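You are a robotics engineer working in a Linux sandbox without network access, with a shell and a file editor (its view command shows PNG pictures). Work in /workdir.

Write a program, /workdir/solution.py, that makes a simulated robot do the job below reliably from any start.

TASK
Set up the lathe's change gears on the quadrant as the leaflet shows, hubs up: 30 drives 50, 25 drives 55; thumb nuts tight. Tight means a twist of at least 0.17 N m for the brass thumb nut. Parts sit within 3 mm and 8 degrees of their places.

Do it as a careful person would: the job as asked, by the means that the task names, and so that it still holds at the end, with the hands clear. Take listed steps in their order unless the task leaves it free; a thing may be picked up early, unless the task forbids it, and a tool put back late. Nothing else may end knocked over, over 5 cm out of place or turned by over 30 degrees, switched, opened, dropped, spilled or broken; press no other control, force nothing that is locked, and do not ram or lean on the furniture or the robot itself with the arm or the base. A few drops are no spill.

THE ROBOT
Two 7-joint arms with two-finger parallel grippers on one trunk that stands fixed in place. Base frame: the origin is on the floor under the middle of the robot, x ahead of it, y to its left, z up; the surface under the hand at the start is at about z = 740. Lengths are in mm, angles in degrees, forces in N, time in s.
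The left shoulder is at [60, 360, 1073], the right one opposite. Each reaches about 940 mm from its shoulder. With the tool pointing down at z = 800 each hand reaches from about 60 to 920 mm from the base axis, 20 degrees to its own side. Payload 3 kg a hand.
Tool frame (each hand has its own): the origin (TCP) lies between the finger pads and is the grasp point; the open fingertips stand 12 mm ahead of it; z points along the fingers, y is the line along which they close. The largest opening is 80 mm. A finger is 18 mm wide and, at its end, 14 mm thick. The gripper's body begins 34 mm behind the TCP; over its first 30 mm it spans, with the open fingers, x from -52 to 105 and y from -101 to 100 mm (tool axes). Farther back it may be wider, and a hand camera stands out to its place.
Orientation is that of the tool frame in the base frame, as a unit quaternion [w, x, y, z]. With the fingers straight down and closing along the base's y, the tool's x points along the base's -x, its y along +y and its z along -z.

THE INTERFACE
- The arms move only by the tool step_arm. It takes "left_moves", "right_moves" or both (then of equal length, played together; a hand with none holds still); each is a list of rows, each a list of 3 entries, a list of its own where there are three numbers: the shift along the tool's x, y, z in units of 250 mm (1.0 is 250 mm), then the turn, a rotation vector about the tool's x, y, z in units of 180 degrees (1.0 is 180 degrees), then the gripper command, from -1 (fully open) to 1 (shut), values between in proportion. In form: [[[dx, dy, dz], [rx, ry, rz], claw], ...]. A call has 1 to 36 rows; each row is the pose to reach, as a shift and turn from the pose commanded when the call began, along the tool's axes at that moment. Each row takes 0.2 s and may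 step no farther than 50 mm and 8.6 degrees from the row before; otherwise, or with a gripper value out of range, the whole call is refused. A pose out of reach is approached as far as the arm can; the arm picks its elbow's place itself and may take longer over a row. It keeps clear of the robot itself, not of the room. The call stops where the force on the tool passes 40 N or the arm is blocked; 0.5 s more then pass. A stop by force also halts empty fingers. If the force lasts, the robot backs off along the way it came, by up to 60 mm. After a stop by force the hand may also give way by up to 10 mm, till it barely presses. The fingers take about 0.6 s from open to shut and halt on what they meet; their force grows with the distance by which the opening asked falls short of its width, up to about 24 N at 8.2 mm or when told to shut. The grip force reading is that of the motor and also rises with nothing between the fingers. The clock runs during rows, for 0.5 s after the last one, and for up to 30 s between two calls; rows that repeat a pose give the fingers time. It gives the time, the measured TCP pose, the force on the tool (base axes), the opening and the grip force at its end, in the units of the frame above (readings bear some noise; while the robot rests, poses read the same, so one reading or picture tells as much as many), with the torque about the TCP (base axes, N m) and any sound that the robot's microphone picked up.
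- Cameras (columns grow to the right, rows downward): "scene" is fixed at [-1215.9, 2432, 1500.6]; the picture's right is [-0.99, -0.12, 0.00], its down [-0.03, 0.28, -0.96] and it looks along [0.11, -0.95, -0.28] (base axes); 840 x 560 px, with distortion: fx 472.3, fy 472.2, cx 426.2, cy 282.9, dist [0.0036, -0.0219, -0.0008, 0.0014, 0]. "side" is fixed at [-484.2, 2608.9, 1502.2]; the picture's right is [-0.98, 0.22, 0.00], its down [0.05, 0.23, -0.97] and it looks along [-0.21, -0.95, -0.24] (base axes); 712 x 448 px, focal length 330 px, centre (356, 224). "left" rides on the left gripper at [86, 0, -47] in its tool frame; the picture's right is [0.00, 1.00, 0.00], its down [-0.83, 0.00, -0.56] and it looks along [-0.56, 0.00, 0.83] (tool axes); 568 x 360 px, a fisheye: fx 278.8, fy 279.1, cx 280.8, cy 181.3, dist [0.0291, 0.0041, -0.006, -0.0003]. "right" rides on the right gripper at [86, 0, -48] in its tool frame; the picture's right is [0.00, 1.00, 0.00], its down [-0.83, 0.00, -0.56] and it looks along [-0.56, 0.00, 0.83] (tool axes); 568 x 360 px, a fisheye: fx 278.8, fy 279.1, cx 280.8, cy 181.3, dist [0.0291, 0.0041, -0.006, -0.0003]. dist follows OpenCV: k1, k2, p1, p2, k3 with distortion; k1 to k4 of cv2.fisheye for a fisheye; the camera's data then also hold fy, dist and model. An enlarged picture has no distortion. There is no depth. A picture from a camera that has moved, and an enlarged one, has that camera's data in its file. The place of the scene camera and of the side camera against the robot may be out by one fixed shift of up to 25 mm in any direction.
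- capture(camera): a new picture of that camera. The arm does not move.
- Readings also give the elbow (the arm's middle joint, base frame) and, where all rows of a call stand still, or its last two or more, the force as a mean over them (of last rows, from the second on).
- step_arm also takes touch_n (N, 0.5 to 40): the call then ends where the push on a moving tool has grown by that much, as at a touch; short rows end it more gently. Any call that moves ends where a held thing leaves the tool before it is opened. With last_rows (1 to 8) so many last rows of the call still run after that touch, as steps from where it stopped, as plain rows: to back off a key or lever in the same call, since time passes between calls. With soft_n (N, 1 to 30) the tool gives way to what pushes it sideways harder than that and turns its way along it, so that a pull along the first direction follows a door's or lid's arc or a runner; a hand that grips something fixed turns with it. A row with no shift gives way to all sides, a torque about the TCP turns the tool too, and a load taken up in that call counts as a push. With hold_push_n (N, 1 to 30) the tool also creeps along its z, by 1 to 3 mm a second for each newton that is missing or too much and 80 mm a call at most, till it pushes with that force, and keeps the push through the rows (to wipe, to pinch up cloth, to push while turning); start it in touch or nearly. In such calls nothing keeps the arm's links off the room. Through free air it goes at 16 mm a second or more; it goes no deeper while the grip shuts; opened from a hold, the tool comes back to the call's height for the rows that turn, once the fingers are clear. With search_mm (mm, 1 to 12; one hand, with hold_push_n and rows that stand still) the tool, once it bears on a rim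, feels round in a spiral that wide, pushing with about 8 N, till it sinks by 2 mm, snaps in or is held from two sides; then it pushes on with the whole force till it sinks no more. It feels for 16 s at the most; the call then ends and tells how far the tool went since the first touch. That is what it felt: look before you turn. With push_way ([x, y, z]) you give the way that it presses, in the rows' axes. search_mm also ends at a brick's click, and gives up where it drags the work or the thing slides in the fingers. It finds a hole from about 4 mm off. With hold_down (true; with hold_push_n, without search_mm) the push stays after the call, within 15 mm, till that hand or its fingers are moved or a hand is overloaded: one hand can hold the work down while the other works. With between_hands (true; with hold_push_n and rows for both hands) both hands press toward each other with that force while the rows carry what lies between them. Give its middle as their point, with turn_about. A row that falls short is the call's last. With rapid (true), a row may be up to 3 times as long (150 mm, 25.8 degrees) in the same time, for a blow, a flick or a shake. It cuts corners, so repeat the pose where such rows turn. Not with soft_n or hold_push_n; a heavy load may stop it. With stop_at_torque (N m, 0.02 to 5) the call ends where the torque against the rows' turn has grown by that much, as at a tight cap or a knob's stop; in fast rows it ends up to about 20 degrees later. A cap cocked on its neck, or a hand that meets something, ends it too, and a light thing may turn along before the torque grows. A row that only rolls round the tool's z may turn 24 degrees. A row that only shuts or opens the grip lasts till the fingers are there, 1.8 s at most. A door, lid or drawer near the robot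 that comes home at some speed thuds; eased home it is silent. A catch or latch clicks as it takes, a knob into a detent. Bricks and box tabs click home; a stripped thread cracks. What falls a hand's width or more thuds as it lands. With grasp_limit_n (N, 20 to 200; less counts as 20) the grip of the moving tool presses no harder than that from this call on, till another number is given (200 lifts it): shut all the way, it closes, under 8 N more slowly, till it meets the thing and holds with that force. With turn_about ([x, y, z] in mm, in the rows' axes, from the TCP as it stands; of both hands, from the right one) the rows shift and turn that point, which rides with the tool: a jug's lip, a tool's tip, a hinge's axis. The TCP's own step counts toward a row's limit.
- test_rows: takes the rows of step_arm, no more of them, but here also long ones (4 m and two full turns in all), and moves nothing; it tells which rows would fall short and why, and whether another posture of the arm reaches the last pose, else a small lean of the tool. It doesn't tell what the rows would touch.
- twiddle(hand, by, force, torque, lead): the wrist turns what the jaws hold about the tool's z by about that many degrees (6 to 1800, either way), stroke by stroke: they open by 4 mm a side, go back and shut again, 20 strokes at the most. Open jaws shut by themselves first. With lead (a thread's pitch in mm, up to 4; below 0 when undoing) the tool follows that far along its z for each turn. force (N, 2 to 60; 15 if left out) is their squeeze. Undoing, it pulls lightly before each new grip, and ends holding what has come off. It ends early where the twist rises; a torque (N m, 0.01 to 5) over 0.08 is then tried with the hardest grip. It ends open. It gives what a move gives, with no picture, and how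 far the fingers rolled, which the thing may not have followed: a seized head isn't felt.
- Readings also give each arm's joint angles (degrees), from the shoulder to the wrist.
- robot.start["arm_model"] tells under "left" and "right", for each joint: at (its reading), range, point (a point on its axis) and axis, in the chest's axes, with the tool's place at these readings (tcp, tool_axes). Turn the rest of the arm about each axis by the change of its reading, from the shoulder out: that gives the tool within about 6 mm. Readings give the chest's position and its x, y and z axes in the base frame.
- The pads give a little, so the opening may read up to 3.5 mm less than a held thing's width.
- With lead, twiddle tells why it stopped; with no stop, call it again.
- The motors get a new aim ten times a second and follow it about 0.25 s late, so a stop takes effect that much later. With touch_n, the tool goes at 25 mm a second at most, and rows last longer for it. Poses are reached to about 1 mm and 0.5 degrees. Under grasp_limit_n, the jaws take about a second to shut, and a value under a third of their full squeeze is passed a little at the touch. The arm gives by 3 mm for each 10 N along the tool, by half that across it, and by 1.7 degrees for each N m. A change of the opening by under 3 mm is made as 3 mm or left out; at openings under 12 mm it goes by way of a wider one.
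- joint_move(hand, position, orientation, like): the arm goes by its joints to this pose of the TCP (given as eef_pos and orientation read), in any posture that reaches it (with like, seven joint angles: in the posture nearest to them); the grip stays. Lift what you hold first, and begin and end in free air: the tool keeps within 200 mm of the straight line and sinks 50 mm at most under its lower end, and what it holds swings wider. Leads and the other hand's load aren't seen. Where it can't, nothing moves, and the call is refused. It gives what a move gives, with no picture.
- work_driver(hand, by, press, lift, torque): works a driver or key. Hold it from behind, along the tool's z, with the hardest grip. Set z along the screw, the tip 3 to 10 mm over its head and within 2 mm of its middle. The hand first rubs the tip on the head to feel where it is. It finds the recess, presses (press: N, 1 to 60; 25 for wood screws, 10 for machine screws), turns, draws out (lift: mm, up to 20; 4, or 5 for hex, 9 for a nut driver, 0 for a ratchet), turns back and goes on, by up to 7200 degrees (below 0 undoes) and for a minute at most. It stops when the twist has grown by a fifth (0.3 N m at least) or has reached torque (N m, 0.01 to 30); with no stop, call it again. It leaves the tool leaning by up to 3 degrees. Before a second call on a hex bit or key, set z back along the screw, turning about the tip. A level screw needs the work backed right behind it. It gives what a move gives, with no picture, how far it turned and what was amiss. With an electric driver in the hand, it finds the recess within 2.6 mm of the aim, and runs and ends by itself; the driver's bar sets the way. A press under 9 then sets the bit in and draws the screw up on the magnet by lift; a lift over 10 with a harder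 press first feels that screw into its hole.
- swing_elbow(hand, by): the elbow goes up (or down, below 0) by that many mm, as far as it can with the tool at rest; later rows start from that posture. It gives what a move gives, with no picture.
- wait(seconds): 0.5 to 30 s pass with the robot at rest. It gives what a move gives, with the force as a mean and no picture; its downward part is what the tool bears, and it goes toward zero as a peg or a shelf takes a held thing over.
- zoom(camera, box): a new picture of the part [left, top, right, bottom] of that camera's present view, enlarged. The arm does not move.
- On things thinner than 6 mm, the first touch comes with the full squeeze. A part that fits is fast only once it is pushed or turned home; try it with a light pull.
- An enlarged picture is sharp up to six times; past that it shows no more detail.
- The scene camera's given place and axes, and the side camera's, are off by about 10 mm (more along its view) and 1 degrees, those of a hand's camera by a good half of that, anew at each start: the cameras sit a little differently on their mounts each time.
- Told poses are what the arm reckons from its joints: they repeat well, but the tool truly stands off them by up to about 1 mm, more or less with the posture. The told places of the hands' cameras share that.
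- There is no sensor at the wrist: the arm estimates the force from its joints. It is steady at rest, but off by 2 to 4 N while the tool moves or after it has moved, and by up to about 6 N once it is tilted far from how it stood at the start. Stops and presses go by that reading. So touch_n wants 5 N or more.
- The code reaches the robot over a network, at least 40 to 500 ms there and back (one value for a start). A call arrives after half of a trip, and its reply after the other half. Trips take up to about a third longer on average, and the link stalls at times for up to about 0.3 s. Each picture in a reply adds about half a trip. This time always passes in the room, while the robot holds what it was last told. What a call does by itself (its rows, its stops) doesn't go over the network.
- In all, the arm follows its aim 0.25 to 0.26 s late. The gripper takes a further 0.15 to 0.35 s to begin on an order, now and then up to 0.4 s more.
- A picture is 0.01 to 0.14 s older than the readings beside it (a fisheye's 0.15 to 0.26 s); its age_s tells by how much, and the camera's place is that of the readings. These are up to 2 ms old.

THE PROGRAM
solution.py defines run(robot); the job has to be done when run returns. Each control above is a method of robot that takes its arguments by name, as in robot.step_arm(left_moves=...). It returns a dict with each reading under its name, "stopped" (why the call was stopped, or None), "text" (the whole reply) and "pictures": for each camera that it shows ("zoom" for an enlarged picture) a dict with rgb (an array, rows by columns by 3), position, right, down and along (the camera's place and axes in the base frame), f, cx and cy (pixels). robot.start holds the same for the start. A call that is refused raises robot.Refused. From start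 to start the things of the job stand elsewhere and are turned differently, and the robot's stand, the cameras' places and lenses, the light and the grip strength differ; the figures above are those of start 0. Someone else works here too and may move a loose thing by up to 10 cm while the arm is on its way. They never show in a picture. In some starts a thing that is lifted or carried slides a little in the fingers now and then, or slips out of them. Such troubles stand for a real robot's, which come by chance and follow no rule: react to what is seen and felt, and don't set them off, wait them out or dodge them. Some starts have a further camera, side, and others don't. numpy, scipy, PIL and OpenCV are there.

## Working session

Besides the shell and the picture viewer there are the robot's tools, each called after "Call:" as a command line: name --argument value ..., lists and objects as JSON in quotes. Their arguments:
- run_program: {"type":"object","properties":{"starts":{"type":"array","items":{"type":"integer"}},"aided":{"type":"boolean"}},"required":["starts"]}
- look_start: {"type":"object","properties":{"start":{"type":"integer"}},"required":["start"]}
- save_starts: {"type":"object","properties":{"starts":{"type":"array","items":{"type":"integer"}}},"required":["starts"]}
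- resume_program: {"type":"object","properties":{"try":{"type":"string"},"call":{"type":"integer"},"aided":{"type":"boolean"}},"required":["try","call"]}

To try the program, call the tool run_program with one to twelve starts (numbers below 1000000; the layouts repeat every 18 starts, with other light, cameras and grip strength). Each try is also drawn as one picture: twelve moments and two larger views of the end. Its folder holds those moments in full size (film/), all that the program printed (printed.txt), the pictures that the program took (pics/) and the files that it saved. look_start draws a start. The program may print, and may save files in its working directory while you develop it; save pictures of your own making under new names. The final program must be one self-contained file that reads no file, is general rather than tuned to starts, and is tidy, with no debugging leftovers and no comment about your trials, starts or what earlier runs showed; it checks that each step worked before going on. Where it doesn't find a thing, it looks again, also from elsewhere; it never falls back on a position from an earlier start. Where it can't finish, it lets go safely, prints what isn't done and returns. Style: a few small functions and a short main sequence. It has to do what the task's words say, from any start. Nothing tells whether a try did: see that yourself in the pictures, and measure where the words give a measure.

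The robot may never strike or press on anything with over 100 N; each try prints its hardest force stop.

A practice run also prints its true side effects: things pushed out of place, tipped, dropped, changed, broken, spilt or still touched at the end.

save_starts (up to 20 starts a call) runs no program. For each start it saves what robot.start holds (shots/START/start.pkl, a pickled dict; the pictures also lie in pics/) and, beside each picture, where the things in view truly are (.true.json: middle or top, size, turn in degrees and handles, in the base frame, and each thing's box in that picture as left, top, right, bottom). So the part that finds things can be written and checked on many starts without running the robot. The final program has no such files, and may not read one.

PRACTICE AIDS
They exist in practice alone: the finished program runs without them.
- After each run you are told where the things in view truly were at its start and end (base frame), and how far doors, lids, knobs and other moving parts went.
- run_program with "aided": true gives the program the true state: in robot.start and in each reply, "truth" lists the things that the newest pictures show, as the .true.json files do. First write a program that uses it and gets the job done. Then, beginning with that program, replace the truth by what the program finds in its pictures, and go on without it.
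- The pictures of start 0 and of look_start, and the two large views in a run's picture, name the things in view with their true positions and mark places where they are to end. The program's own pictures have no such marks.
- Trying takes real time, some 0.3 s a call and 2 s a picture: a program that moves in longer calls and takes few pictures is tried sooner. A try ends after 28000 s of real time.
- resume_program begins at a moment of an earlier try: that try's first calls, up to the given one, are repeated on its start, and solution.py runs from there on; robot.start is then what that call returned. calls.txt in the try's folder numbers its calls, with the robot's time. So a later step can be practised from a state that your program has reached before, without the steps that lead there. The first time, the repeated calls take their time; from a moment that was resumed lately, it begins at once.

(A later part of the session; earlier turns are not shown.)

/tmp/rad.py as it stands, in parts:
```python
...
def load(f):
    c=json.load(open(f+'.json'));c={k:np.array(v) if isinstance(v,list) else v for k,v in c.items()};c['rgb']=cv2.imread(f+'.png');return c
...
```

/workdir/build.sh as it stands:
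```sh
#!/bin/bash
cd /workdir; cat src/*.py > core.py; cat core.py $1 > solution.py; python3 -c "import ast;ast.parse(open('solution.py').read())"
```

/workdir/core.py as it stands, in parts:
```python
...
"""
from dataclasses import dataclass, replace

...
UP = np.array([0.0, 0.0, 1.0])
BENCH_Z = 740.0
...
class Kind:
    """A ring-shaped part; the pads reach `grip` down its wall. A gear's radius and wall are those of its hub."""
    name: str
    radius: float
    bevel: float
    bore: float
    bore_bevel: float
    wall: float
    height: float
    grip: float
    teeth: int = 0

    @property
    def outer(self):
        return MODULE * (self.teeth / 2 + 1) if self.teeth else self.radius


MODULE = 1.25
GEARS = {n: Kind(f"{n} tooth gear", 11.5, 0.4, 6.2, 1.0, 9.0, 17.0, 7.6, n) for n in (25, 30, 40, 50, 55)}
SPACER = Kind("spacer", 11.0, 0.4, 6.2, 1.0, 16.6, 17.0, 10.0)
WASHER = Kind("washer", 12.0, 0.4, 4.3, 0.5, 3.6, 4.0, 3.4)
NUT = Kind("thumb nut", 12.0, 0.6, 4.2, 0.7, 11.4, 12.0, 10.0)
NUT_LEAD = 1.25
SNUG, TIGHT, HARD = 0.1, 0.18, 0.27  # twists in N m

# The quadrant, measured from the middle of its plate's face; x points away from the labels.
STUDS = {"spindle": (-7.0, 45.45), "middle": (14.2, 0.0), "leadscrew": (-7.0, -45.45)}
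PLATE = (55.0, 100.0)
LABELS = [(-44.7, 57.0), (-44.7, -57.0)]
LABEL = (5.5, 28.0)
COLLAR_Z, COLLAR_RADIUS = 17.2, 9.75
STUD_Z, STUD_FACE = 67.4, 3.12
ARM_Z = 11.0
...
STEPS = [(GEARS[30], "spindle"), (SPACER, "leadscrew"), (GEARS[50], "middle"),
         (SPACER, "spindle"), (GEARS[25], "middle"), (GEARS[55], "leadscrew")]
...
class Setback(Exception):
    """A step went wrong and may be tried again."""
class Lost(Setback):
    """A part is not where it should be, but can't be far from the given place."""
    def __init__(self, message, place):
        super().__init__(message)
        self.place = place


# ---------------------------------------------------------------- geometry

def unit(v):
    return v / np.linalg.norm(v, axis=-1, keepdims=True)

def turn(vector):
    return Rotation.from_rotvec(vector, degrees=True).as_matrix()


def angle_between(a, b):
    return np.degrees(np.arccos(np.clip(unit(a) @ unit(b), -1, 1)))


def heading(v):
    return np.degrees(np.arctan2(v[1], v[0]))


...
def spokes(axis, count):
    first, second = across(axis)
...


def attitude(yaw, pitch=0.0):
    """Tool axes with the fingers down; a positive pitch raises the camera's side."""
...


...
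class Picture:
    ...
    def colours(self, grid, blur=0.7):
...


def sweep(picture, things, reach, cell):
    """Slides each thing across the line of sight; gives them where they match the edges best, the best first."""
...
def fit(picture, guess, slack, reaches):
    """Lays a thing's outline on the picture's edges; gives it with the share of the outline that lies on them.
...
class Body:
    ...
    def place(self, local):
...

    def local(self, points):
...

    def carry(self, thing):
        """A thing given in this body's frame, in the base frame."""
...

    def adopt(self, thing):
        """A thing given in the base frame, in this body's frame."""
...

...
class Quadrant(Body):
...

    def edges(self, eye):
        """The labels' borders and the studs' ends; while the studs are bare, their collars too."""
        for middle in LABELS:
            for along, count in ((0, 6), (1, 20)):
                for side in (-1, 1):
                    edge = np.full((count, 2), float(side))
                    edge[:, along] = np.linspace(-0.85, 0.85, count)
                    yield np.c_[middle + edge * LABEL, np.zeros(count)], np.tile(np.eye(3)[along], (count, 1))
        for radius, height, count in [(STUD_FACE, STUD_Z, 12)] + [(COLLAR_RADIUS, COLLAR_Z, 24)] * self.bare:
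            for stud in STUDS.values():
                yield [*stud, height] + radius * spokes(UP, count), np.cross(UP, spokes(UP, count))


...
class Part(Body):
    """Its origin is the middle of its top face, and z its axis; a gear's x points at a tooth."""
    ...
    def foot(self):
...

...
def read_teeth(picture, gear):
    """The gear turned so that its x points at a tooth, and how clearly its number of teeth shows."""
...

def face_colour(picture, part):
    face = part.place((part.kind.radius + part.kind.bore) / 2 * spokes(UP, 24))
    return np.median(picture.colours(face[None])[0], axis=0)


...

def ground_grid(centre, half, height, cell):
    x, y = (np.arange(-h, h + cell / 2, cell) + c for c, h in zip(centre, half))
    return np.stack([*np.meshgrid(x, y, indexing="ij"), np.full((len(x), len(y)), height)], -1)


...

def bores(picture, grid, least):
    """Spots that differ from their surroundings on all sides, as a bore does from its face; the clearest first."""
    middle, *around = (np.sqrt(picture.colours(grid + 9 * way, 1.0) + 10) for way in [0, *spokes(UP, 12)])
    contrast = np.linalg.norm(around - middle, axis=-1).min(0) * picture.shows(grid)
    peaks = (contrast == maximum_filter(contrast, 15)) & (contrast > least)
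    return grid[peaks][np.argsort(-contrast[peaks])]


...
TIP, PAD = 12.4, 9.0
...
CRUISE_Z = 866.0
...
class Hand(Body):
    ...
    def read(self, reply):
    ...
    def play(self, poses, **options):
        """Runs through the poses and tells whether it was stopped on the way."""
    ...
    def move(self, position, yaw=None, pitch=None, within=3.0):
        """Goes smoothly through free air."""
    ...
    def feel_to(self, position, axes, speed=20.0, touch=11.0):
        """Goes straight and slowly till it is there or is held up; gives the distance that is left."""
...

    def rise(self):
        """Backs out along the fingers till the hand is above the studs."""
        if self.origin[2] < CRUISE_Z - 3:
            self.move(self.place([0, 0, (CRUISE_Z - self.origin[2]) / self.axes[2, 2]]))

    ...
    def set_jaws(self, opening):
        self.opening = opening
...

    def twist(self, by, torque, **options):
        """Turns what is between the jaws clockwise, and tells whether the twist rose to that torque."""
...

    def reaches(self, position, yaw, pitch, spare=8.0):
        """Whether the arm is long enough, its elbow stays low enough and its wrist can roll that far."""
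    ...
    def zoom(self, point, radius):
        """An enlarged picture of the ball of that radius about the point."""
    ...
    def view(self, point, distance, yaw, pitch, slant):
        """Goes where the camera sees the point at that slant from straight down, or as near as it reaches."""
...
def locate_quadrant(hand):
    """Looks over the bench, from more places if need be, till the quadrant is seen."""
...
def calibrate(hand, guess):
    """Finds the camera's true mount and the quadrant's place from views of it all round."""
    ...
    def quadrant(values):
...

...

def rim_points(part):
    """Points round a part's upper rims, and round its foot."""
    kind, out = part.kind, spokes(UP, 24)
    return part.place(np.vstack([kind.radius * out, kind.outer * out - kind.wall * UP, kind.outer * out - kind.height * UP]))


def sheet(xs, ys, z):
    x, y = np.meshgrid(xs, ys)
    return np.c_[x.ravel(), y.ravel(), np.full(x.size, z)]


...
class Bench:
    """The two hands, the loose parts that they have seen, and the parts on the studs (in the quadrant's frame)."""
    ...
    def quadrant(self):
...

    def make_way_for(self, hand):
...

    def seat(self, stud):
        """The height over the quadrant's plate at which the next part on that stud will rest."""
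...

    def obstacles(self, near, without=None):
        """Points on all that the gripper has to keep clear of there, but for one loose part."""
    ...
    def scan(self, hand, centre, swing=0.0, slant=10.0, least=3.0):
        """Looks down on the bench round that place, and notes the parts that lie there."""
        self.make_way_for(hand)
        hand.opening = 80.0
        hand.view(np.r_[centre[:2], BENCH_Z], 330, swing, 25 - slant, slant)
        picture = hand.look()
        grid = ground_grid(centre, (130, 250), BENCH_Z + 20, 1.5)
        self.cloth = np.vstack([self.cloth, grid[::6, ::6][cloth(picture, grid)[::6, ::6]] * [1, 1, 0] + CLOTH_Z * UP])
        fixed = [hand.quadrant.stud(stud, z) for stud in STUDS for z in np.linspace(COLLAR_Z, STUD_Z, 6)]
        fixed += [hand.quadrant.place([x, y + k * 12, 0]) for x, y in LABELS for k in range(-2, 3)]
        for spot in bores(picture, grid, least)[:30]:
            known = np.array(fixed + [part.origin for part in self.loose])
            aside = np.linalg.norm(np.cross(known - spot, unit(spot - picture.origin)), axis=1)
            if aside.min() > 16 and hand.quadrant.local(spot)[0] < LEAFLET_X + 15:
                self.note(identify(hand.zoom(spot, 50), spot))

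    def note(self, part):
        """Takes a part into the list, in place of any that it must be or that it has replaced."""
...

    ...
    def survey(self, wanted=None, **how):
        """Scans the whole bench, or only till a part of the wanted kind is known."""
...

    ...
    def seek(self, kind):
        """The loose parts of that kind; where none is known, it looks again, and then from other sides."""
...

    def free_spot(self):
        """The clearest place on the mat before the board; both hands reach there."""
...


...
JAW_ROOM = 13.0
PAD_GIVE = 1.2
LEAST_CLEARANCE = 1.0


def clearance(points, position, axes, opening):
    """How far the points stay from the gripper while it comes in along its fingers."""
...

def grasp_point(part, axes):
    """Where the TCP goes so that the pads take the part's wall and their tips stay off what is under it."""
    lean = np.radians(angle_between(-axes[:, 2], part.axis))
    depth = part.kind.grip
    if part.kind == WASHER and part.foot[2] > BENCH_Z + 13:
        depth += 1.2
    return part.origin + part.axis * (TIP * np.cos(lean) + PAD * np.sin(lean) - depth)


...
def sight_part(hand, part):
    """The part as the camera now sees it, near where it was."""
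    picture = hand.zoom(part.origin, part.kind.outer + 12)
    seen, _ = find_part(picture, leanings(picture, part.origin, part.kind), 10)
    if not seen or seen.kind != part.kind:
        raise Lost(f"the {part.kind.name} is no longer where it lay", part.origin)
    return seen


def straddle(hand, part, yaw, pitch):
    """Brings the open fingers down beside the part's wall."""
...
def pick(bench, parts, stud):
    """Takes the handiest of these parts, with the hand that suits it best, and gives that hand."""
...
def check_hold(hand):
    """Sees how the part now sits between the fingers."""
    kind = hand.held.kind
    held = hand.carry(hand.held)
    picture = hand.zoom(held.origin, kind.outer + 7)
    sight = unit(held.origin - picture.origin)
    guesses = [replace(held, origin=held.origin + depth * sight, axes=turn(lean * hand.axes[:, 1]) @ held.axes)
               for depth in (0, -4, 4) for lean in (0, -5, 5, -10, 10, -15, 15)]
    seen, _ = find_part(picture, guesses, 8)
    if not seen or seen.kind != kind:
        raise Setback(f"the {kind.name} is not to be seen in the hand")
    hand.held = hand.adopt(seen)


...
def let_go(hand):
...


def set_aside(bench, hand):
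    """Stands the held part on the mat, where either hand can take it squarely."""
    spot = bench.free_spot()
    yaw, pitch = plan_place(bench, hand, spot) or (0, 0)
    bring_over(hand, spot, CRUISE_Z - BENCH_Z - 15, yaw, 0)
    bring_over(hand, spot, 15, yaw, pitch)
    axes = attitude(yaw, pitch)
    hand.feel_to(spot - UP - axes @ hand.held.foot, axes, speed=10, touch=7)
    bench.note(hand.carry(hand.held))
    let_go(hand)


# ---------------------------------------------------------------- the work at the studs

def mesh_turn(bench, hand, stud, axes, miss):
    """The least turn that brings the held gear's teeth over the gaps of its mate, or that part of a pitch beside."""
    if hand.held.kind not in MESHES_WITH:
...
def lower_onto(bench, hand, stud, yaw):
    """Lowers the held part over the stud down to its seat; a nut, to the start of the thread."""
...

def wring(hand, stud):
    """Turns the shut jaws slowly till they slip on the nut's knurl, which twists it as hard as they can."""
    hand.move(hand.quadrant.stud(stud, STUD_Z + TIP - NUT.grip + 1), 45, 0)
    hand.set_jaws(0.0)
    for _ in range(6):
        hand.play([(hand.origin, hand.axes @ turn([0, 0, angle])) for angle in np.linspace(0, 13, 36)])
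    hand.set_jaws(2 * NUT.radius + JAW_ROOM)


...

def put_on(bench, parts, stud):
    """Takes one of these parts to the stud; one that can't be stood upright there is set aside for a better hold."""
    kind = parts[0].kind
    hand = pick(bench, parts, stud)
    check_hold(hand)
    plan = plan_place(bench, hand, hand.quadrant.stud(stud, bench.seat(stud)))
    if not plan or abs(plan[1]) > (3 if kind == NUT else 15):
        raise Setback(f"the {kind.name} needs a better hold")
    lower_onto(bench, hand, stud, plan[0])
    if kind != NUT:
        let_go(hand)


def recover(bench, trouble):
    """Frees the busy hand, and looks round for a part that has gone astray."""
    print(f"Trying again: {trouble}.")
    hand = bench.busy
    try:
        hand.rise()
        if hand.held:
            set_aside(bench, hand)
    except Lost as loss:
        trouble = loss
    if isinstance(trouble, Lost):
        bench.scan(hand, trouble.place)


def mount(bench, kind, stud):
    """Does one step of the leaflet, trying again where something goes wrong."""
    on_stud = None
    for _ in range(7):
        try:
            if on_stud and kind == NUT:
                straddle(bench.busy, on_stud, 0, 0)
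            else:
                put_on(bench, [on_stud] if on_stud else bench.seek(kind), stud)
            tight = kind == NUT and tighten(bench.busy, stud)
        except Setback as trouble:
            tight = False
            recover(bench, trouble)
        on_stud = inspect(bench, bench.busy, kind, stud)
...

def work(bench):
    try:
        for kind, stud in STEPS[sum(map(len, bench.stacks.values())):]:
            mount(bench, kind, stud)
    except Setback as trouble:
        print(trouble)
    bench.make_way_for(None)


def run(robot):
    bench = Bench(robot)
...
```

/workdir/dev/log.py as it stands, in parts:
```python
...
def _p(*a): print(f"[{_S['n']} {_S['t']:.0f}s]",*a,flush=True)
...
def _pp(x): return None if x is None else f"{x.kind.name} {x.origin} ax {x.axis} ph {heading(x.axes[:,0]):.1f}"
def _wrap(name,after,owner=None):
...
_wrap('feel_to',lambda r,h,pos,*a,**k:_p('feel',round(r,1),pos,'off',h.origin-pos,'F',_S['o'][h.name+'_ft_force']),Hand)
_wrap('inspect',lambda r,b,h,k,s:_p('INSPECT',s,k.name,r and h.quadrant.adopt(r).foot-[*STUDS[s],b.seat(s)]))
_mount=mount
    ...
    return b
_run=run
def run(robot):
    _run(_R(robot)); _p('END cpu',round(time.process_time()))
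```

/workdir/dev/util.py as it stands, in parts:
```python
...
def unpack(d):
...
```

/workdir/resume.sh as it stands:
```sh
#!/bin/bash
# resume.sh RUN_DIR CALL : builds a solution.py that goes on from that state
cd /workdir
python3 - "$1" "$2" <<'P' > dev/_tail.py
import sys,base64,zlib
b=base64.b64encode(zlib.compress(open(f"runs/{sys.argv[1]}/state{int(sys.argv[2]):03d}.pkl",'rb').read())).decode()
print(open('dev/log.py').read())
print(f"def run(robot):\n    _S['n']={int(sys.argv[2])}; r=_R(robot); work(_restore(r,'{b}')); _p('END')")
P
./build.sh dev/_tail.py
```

View /workdir/my/a.png

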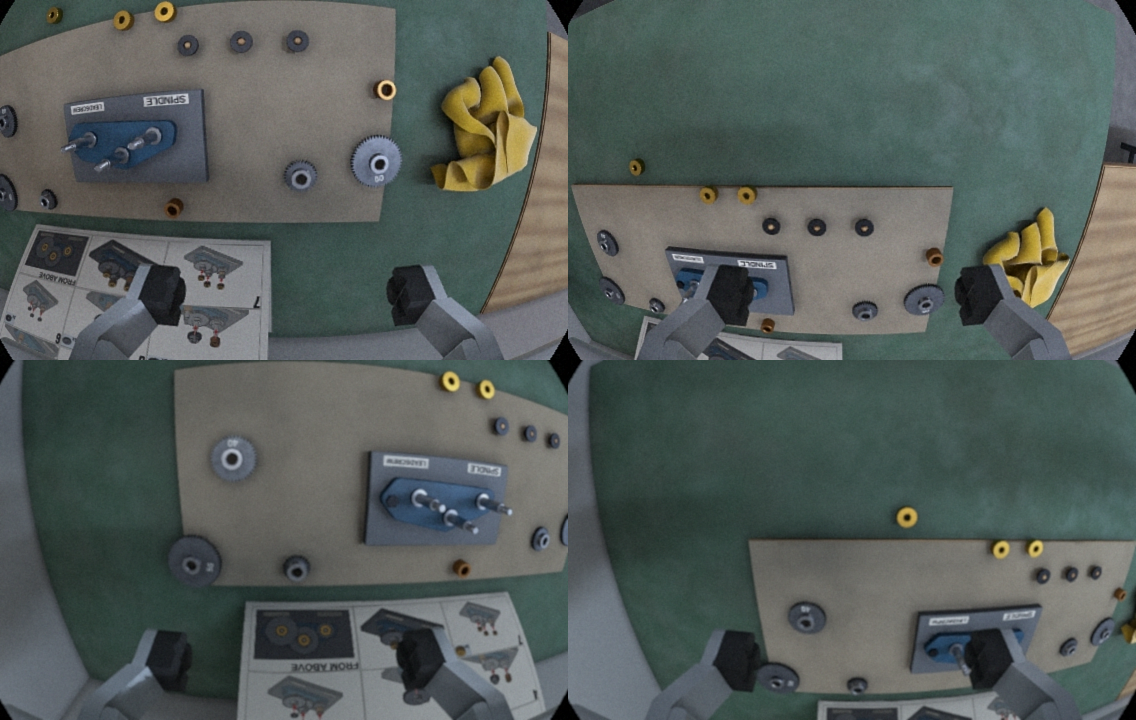

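```bash
cd /workdir && python3 - <<'P'
import re
def sub(f,a,b):
    s=open(f).read(); assert s.count(a)==1,(f,a,s.count(a)); open(f,'w').write(s.replace(a,b))
A,B,C,D,E=['src/'+n for n in ('a_head.py','b_vision.py','c_hand.py','d_bench.py','e_job.py')]
sub(A,'''        self.place = place

''','''        self.place = place


class NoBite(Setback):
    """A nut turns on its stud without coming to bear."""

''')
sub(A,'from dataclasses import','from contextlib import suppress\nfrom dataclasses import')
sub(B,'''    def edges(self, eye):
        kind, out = self.kind, spokes(UP, 40)''','''    @property
    def fallen(self):
        return self.axis[2] < 0.4

    def turned(self):
        """The same part, with its other face taken for the top."""
        return replace(self, origin=self.foot, axes=self.axes * [1, -1, -1])

    def rims(self):
        """Points round its upper rims, and round its foot."""
        kind, out = self.kind, spokes(UP, 24)
        rings = [(kind.radius, 0), (kind.outer, kind.wall), (kind.outer, kind.height)]
        return self.place(np.vstack([radius * out - depth * UP for radius, depth in rings]))

    def underside(self):
        """The point under its middle that is as low as its lowest."""
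        return np.r_[(self.origin + self.foot)[:2] / 2, self.rims()[:, 2].min()]

    def edges(self, eye):
        kind, out = self.kind, spokes(UP, 40)''')
s=open(B).read()
i=s.index('def face_colour'); j=s.index('def ground_grid')
s=s[:i]+'''def count_teeth(picture, part):
    """The part as the kind that its teeth show it to be, if it is a gear; None where they don't show."""
    if not part or not part.kind.teeth:
        return part
    gear, clearness = max((read_teeth(picture, replace(part, kind=kind)) for kind in GEARS.values()),
                          key=lambda reading: reading[1])
    return gear if clearness > 0.15 else None


def looks_like(picture, part):
    """Whether it has its kind's colour: washers are dark, and only bronze and brass are warm, unless they glare."""
    face = part.place((part.kind.radius + part.kind.bore) / 2 * spokes(UP, 24) - UP)
    red, green, blue = np.median(picture.colours(face[None])[0], axis=0)
    if part.kind == WASHER and red + green + blue > 0.88 * np.median(picture.image.sum(-1)):
        return False
    return max(red, green) > 190 or (red > 1.45 * blue + 5) == (part.kind in (SPACER, NUT))


def fit_part(picture, guesses, slack):
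    """The part that is seen at one of the guesses, or None; and the share of its outline that was seen."""
    fits = [fit(picture, guess, slack, (1.2, 0.8, 0.5, 0.3, 0.2)) for guess in guesses]
    part, share = max(fits, key=lambda pair: pair[1])
    return (part, share) if share > 0.45 and looks_like(picture, part) else (None, 0.0)


def find_part(picture, guesses, reach):
    """As fit_part, for a part that is at the first guess or within that reach of any."""
    return fit_part(picture, [guesses[0], *sweep(picture, guesses, reach, 0.5)[:3]], (3, 3, 6, 8, 8, 1))


def leanings(picture, spot, kind):
    """Guesses at a part that shows its face at that spot, however it leans, or that lies there on its side."""
    eye = picture.origin - spot
    leans = [turn(tilt * way) for tilt in range(0, 55, 9) for way in spokes(UP, max(1, round(tilt / 1.6)))]
    guesses = [Part(spot, axes, kind) for axes in leans if angle_between(axes[:, 2], eye) < 70]
    sides = [turn(90 * way) for way in spokes(UP, 48) if kind in (SPACER, NUT)]
    return guesses + [Part(spot + kind.height / 4 * axes[:, 2], axes, kind) for axes in sides if axes[:, 2] @ eye > 0]


def identify(picture, spot):
    """The part that is near that spot, or None."""
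    fits = [find_part(picture, leanings(picture, spot, kind), 10) for kind in (GEARS[40], SPACER, WASHER, NUT)]
    return max([(count_teeth(picture, part), share) for part, share in fits if share > 0.55],
               key=lambda pair: pair[1] * bool(pair[0]), default=[None])[0]


'''+s[j:]
open(B,'w').write(s)
sub(B,'''def bores(picture, grid, least):
    """Spots that differ from their surroundings on all sides, as a bore does from its face; the clearest first."""
    middle, *around = (np.sqrt(picture.colours(grid + 9 * way, 1.0) + 10) for way in [0, *spokes(UP, 12)])''',
'''def odd_spots(picture, grid, radius, least):
    """Spots that differ from all that lies at that radius round them, as bores and small parts do; clearest first."""
    middle, *around = (np.sqrt(picture.colours(grid + radius * way, 1.0) + 10) for way in [0, *spokes(UP, 12)])''')
sub(C,'''        """Backs out along the fingers till the hand is above the studs."""
        if self.origin[2] < CRUISE_Z - 3:
            self.move(self.place([0, 0, (CRUISE_Z - self.origin[2]) / self.axes[2, 2]]))''',
'''        """Goes straight up till the hand is above the studs."""
        if self.origin[2] < CRUISE_Z - 3:
            self.move(np.r_[self.origin[:2], CRUISE_Z])''')
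s=open(D).read()
i=s.index('def rim_points'); j=s.index('def sheet')
s=s[:i]+s[j:]
s=s.replace('rim_points(part)','part.rims()')
s=s.replace('for spot in bores(picture, grid, least)[:30]:','for spot in [*odd_spots(picture, grid, 9, least)[:30], *odd_spots(picture, grid, 18, 4.0)[:10]]:')
i=s.index('def grasp_point')
s=s[:i]+'''def tip_depth(axes, up=UP):
    """How far the fingertips' lowest corners are under the TCP."""
    lean = np.radians(angle_between(-axes[:, 2], up))
    return TIP * np.cos(lean) + PAD * np.sin(lean)


def grasp_point(part, axes):
    """Where the TCP goes so that the pads take the part's wall and their tips stay off what is under it."""
    if part.fallen:
        return np.r_[part.origin[:2], part.underside()[2] + 2.5 + tip_depth(axes)]
    on_peg = part.kind == WASHER and part.foot[2] > BENCH_Z + 13
    return part.origin + part.axis * (tip_depth(axes, part.axis) - part.kind.grip - 1.2 * on_peg)


def plan_pick(bench, hand, part, stud):
    """The best (merit, yaw, pitch) for this hand to take the part with, as squarely as it can; or None."""
    points = bench.obstacles(part.origin, part)
    toward = heading(part.origin - hand.shoulder)
    axis = part.axis if abs(part.axis[2]) < 0.992 else UP * np.sign(part.axis[2])
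    plans = []
    for yaw in range(-120, 121, 4):
        ahead, aside, _ = axis @ attitude(yaw)
        if abs(aside) > 0.05:
            continue
        square = (np.degrees(np.arctan2(-ahead, axis[2])) - 70) % 360 - 290
        for pitch in sorted({*range(PITCHES[0], 30, 3), np.clip(square, PITCHES[0], 30)}, key=lambda p: abs(p - square)):
            axes, lean = attitude(yaw, pitch), abs(pitch - square)
            position = grasp_point(part, axes)
            if (lean < 46 or part.fallen) and hand.reaches(position, yaw, pitch):
                room = clearance(points, position, axes, 2 * part.kind.radius + JAW_ROOM)
                if room > LEAST_CLEARANCE:
                    direct = lean < 1 and hand.reaches(hand.quadrant.stud(stud), toward, 0)
                    plans.append((min(room, 8) + 8 * direct - 0.2 * lean - 0.02 * abs(yaw - toward), yaw, pitch))
                    break
    return max(plans, default=None)


def upright_pitch(held):
    """The tool's pitch at which a part held like that stands upright."""
    return (np.degrees(np.arctan2(held.axis[0], -held.axis[2])) + 90) % 360 - 90


def stance(held, spot, axes):
    """Where the TCP is when the held part, or else the fingertips, come down on that spot."""
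    underside = Body(np.zeros(3), axes).carry(held).underside()
    return spot - np.r_[underside[:2], min(underside[2], -tip_depth(axes))]


def plan_place(bench, hand, spot, pitch):
    """The yaw with which the hand best puts what it holds on that spot, or None."""
    points = bench.obstacles(spot)
    toward = heading(spot - hand.shoulder)
    plans = []
    for yaw in range(-100, 101, 4):
        axes = attitude(yaw, pitch)
        position = stance(hand.held, spot, axes)
        if hand.reaches(position, yaw, pitch):
            room = clearance(points, position, axes, 2 * hand.held.kind.radius + JAW_ROOM)
            if room > LEAST_CLEARANCE:
                plans.append((min(room, 4) - 0.02 * abs(yaw) - 0.005 * abs(yaw - toward), yaw))
    return max(plans)[1] if plans else None
'''
s=s.replace('LEAST_CLEARANCE = 1.0\n','LEAST_CLEARANCE = 1.0\nPITCHES = (-24, 48)  # beyond these the gripper would touch the bench\n')
open(D,'w').write(s+'\n\n')

sub(E,'''    """The part as the camera now sees it, near where it was."""
    picture = hand.zoom(part.origin, part.kind.outer + 12)
    seen, _ = find_part(picture, leanings(picture, part.origin, part.kind), 10)
''','''    """The part as the camera now sees it, near where it was."""
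    if part.axis[2] < -0.5:
        return sight_part(hand, part.turned()).turned()
    picture = hand.zoom(part.origin, part.kind.outer + 12)
    seen = count_teeth(picture, find_part(picture, leanings(picture, part.origin, part.kind), 10)[0])
''')
sub(E,'''    if not seen or seen.kind != kind:
        raise Setback(f"the {kind.name} is not to be seen in the hand")
    hand.held = hand.adopt(seen)
''','''    if not seen:
        raise Setback(f"the {kind.name} is not to be seen in the hand")
    hand.held = hand.adopt(read_teeth(picture, seen)[0] if kind.teeth else seen)
''')
s=open(E).read()
i=s.index('def set_aside'); j=s.index('# ---------------------------------------------------------------- the work')
s=s[:i]+'''def set_aside(bench, hand):
    """Puts the held part on the mat: upright if it can be tipped that far, else on its side, else on its top."""
    spot, need = bench.free_spot(), upright_pitch(hand.held)
    settled = need - (0 if need < 95 else 90 if need < 158 else 180)
    pitch = np.clip(settled, *PITCHES)
    yaw = plan_place(bench, hand, spot, pitch) or 0
    position = stance(hand.held, spot, attitude(yaw, pitch))
    hand.move(np.r_[position[:2], CRUISE_Z], yaw, 0)
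    hand.move(position + 15 * UP, yaw, pitch)
    hand.feel_to(position - UP, attitude(yaw, pitch), speed=10, touch=7)
    part = Body(spot, attitude(yaw, settled)).carry(hand.held)
    bench.note(replace(part, origin=part.origin + spot - part.underside()))
    let_go(hand)


'''+s[j:]
i=s.index('def wring')
s=s[:i]+'''def put_on(bench, parts, stud):
    """Takes one of these parts to the stud, if it can be held upright there; a nut is left between the jaws."""
    kind = parts[0].kind
    hand = pick(bench, parts, stud)
    if upright_pitch(hand.held) > 45:
        raise Setback(f"the {kind.name} has to be turned up")
    check_hold(hand)
    pitch = upright_pitch(hand.held)
    yaw = plan_place(bench, hand, hand.quadrant.stud(stud, bench.seat(stud)), pitch)
    if yaw is None or abs(pitch) > (3 if kind == NUT else 15):
        raise Setback(f"the {kind.name} needs a better hold")
    lower_onto(bench, hand, stud, yaw)
    if kind != NUT:
        let_go(hand)


def wring(hand, position):
    """Turns the shut jaws slowly till they slip on the nut's knurl, which twists it as hard as they can."""
    hand.move(position, 45, 0)
    hand.set_jaws(0.0)
    for _ in range(6):
        hand.play([(hand.origin, hand.axes @ turn([0, 0, angle])) for angle in np.linspace(0, 13, 36)])
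    hand.set_jaws(2 * NUT.radius + JAW_ROOM)


def tighten(hand, stud):
    """Runs the nut between the jaws down its thread, and turns it till it is felt to be tight."""
    hand.held, hand.opening = None, 2 * NUT.radius + JAW_ROOM
    home = hand.quadrant.stud(stud, STUD_Z + TIP - NUT.grip + 1)
    for _ in range(3):
        if not any(hand.twist(1100, SNUG, lead=NUT_LEAD * float(hand.origin[2] > home[2])) for _ in range(4)):
            raise NoBite(f"the {NUT.name} does not bite on the {stud} stud")
        if hand.twist(60, HARD):
            return
        wring(hand, home)
        if any(hand.twist(by, TIGHT) for by in (40, 50, 60)):
            return
    print(f"Not sure: the fingers slip on the {stud} stud's nut before its full twist is felt.")


def inspect(bench, kind, stud):
    """The part of that kind that is seen on the stud, on top of its stack or caught above it; or None."""
    hand = bench.busy
    expected = hand.quadrant.stud(stud, bench.seat(stud) + kind.height)
    guesses = [Part(expected + rise * UP, np.eye(3), kind) for rise in range(0, 14, 2)]
    for yaw in (0, 40 * hand.side):
        hand.view(expected, 165, yaw, 0, 35)
        picture = hand.zoom(expected + 4 * UP, kind.outer + 14)
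        part = count_teeth(picture, fit_part(picture, guesses, (0.3, 0.3, 2, 0.5, 0.5, 1))[0])
        if part and part.kind == kind:
            return part
    return None


def is_home(bench, part, stud):
    return bool(part) and abs(bench.busy.quadrant.local(part.foot)[2] - bench.seat(stud) - 0.5) < 2.5


def attempt(bench, kind, stud, on_stud):
    """One try at a step of the leaflet, going on from the part that is on the stud already, if there is one."""
    if not on_stud:
        put_on(bench, bench.seek(kind), stud)
    elif on_stud.fallen or kind != NUT and not is_home(bench, on_stud, stud):
        put_on(bench, [on_stud], stud)
    elif kind == NUT:
        straddle(bench.busy, on_stud, 0, 0)
    if kind == NUT:
        tighten(bench.busy, stud)
    part = inspect(bench, kind, stud)
    if not is_home(bench, part, stud):
        raise Lost(f"the {kind.name} is not home on the {stud} stud", bench.quadrant.stud(stud))
    bench.stacks[stud].append(bench.busy.quadrant.adopt(part))


def free_hand(bench):
    bench.busy.rise()
    if bench.busy.held:
        set_aside(bench, bench.busy)


def recover(bench, kind, stud, trouble):
    """Frees the hand, looks round for a part that has gone astray, and gives the part that is on the stud, if any.

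    A nut that is down but does not bite is to go on the other way up.
    """
    print(f"Trying again: {trouble}.")
    free_hand(bench)
    if isinstance(trouble, Lost):
        bench.scan(bench.busy, trouble.place)
    part = inspect(bench, kind, stud)
    return part.turned() if isinstance(trouble, NoBite) and is_home(bench, part, stud) else part


def mount(bench, kind, stud):
    """Does one step of the leaflet, trying again where something goes wrong."""
    trouble = None
    for _ in range(12):
        try:
            return attempt(bench, kind, stud, trouble and recover(bench, kind, stud, trouble))
        except Setback as setback:
            trouble = setback
    raise trouble


# ---------------------------------------------------------------- the job

def prepare(bench):
    """Finds the quadrant, sets each hand's camera right by it, and looks for the parts."""
    left, right = bench.hands
    right.move(np.array([680.0, -200.0, 900.0]), 0, 0)
    bench.make_way_for(left)
    calibrate(left, locate_quadrant(left))
    bench.make_way_for(right)
    calibrate(right, replace(left.quadrant, bare=True))
    bench.survey()


def run(robot):
    bench, to_do = Bench(robot), list(STEPS)
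    try:
        prepare(bench)
        while to_do:
            mount(bench, *to_do[0])
            del to_do[0]
    except (Setback, robot.Refused) as trouble:
        print(f"Stopped: {trouble}. Not done:", ", ".join(f"{kind.name} on the {stud} stud" for kind, stud in to_do))
        with suppress(Setback, robot.Refused):
            free_hand(bench)
    with suppress(Setback, robot.Refused):
        bench.make_way_for(None)
'''
open(E,'w').write(s)

sub('dev/log.py',"lambda r,b,h,k,s:_p('INSPECT',s,k.name,r and h.quadrant.adopt(r).foot","lambda r,b,k,s:_p('INSPECT',s,k.name,r and b.busy.quadrant.adopt(r).foot")
sub('dev/log.py',"_run=run\n","""def work(bench):
    try:
        for kind, stud in STEPS[sum(map(len, bench.stacks.values())):]:
            mount(bench, kind, stud)
    except Setback as trouble:
        print('Stopped',trouble)
    bench.make_way_for(None)
_wrap('set_aside',lambda r,b,h:_p('aside',round(h.yaw),round(h.pitch),_pp(b.loose[-1])))
_run=run
""")
P
./build.sh && python3 -m pyflakes core.py 2>/dev/null; awk 'length>120{print FILENAME": "FNR": "length}' src/*.py; ls runs/026_start8/state*
```

```text
src/d_bench.py: 118: 123
src/d_bench.py: 146: 121
runs/026_start8/state054.pkl
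runs/026_start8/state072.pkl
runs/026_start8/state089.pkl
runs/026_start8/state106.pkl
runs/026_start8/state123.pkl
runs/026_start8/state141.pkl
runs/026_start8/state158.pkl
runs/026_start8/state175.pkl
runs/026_start8/state193.pkl
runs/026_start8/state210.pkl
runs/026_start8/state241.pkl
runs/026_start8/state285.pkl
```

```bash
cd /workdir && cat > dev/v8.py <<'P'
from util import *
K={k.name:k for k in (*GEARS.values(),SPACER,WASHER,NUT)}
t=time.time(); n=0
for f in sorted(glob.glob('/workdir/runs/02[26]_start*/p*_noid.pkl')):
    d,spot=pickle.load(open(f,'rb')); p=unpack(d); r=identify(p,spot); n+=1
    if r: print('NEW',f,r.kind.name,r.origin,r.axis)
print(n,time.time()-t)
bad=0;n=0
for f in sorted(glob.glob('/workdir/runs/026_start*/p*_fit.pkl')):
    d,e=pickle.load(open(f,'rb'))
    if e[3] is None: continue
    p=unpack(d); part=Part(*e[3],K[e[1]]); n+=1
    if not looks_like(p,part): print('colour',f,e[1],part.origin)
    if part.origin[2]<775:
        r=identify(p,part.origin+[2,-2,0])
        if not r or np.linalg.norm(r.origin-part.origin)>2 or (r.kind!=part.kind): print('DIFF',f,e[1],part.origin,r and (r.kind.name,r.origin,r.axis))
print(n)
P
cd dev && python3 v8.py; cd .. && ./resume.sh 026_start8 241
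```

```text
NEW /workdir/runs/022_start1/p042_noid.pkl spacer [611.71 484.16 758.32] [ 0.88 -0.47  0.03]
32 49.95327377319336
colour /workdir/runs/026_start2/p190_fit.pkl washer [754.3   55.21 818.45]
colour /workdir/runs/026_start2/p192_fit.pkl washer [754.48  55.39 820.22]
297
```

Call:
resume_program --try "026_start8" --call 241

```text
start 8: the program ran to its end; ended at 1697 s after 302 calls; force stops 0; side effects: none; picture: runs/028_start8/film.png
truly, at the start (base frame, mm): twenty five tooth gear middle [777.0, -125.0, 757.0], turned 101.0 degrees; thirty tooth gear middle [739.0, 266.0, 757.0], turned -165.0 degrees; fifty tooth gear middle [720.0, 358.0, 757.0], turned 103.0 degrees; fifty five tooth gear middle [769.0, -253.0, 757.0], turned 167.0 degrees; bronze spacer middle [781.0, 105.0, 757.0], turned 77.0 degrees; bronze spacer middle [634.0, 359.0, 757.0], turned 103.0 degrees; black stud washer middle [585.0, 260.0, 759.0], turned -90.0 degrees; black stud washer middle [585.0, 200.0, 759.0], turned -90.0 degrees; black stud washer middle [585.0, 140.0, 759.0], turned -90.0 degrees; brass thumb nut middle [542.0, 112.0, 755.0], turned 119.0 degrees; brass thumb nut middle [506.0, -70.0, 746.0], turned -43.0 degrees; brass thumb nut middle [543.0, 56.0, 755.0], turned 40.0 degrees; forty tooth gear middle [645.0, -195.0, 757.0], turned -90.0 degrees; gear quadrant middle [690.0, 55.0, 790.0], turned -90.0 degrees; gear kit board middle [670.0, 55.0, 751.0], turned -90.0 degrees
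truly, at the end (base frame, mm): twenty five tooth gear middle [704.0, 55.0, 806.0], turned 79.0 degrees; thirty tooth gear middle [683.0, 101.0, 789.0], turned -158.0 degrees; fifty tooth gear middle [704.0, 55.0, 789.0], turned 52.0 degrees; fifty five tooth gear middle [682.0, 10.0, 806.0], turned 170.0 degrees; bronze spacer middle [683.0, 101.0, 806.0], turned 97.0 degrees; black stud washer middle [682.0, 10.0, 817.0], turned 164.0 degrees; black stud washer middle [703.0, 55.0, 817.0], turned -78.0 degrees; black stud washer middle [683.0, 101.0, 817.0], turned -140.0 degrees; brass thumb nut middle [433.0, -92.0, 752.0], turned -90.0 degrees; brass thumb nut middle [683.0, 101.0, 825.0], turned -69.0 degrees; brass thumb nut middle [704.0, 55.0, 825.0], turned -46.0 degrees; forty tooth gear middle [645.0, -195.0, 757.0], turned -90.0 degrees; yellow duster middle [687.0, 520.0, 761.0], its own corners [[654.0, 480.0, 741.0], [570.0, 539.0, 741.0], [702.0, 499.0, 795.0], [747.0, 436.0, 741.0]], 22% lying open; gear leaflet middle [928.0, 18.0, 873.0], turned -90.0 degrees; gear quadrant middle [690.0, 55.0, 790.0], turned -90.0 degrees
he thumb nut.
[466 1553s]   fit None 0.0
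[468 1556s]   fit None 0.0
[468 1556s] INSPECT leadscrew thumb nut None
[471 1560s]   id [584.4  138.91 760.  ] washer [585.54 140.14 759.24] ax [-0.53  0.38  0.76] ph 8.9
[472 1560s]   id [686.4  492.91 760.  ] thumb nut [685.67 487.04 758.71] ax [ 0.96 -0.28 -0.04] ph 83.2
Trying again: no hand gets at the thumb nut.
[474 1567s]   fit None 0.0
[476 1570s]   fit None 0.0
[476 1570s] INSPECT leadscrew thumb nut None
[481 1577s]   id [572.91 256.47 760.  ] None
[482 1577s]   id [572.91 256.47 760.  ] None
[486 1587s]   id [691.03 -13.08 760.  ] None
[492 1599s]   id [708.9    5.41 760.  ] None
[493 1599s]   id [584.4  248.41 760.  ] None
[494 1599s]   id [627.9  491.41 760.  ] thumb nut [628.22 490.96 759.19] ax [0.1  0.3  0.95] ph -0.9
[495 1599s]   id [689.4  494.41 760.  ] thumb nut [690.02 493.99 760.85] ax [ 0.95 -0.33 -0.  ] ph 71.4
[496 1599s]   id [663.9  489.91 760.  ] spacer [671.53 494.85 768.17] ax [ 0.72 -0.69 -0.  ] ph 46.1
[497 1599s]   id [645.9  473.41 760.  ] thumb nut [641.88 476.52 766.89] ax [-0.77 -0.64  0.  ] ph -50.2
[498 1599s]   id [692.4   68.41 760.  ] None
[499 1599s]   id [773.4  474.91 760.  ] thumb nut [774.49 479.04 761.78] ax [ 0.55 -0.18  0.82] ph 5.1
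[500 1599s]   id [581.4  249.91 760.  ] None
Trying again: no hand gets at the thumb nut.
[502 1619s]   fit None 0.0
[504 1622s]   fit None 0.0
[504 1622s] INSPECT leadscrew thumb nut None
[509 1629s]   id [574.41 254.97 760.  ] None
[518 1647s]   id [708.9    5.41 760.  ] 25 tooth gear [708.31   7.05 762.42] ax [-0.44 -0.42  0.8 ] ph -7.2
[519 1647s]   id [584.4  249.91 760.  ] None
[520 1647s]   id [689.4  492.91 760.  ] spacer [690.4  493.64 764.1 ] ax [ 0.93 -0.36  0.  ] ph 68.4
[521 1647s]   id [587.4  249.91 760.  ] None
[524 1658s]   id [571.41 196.47 760.  ] None
[525 1658s]   id [571.41 253.47 760.  ] None
[526 1658s]   id [571.41 196.47 760.  ] None
[527 1658s]   id [572.91 251.97 760.  ] None
[531 1672s]   id [ 626.53 -194.58  760.  ] None
[532 1672s]   id [671.53  27.42 760.  ] None
[535 1679s]   id [ 435.03 -105.52  760.  ] None
[539 1687s]   id [582.9  209.41 760.  ] None
[540 1687s]   id [773.4  473.41 760.  ] thumb nut [774.4  470.72 761.72] ax [ 0.55 -0.41  0.73] ph 9.4
[541 1687s]   id [684.9   47.41 760.  ] washer [685.16  48.97 760.15] ax [0.31 0.76 0.57] ph -9.3
[542 1687s]   id [720.9   65.41 760.  ] washer [720.01  67.28 761.65] ax [-0.02 -0.03  1.  ] ph -0.0
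Stopped no hand gets at the thumb nut
[543 1697s] END
```

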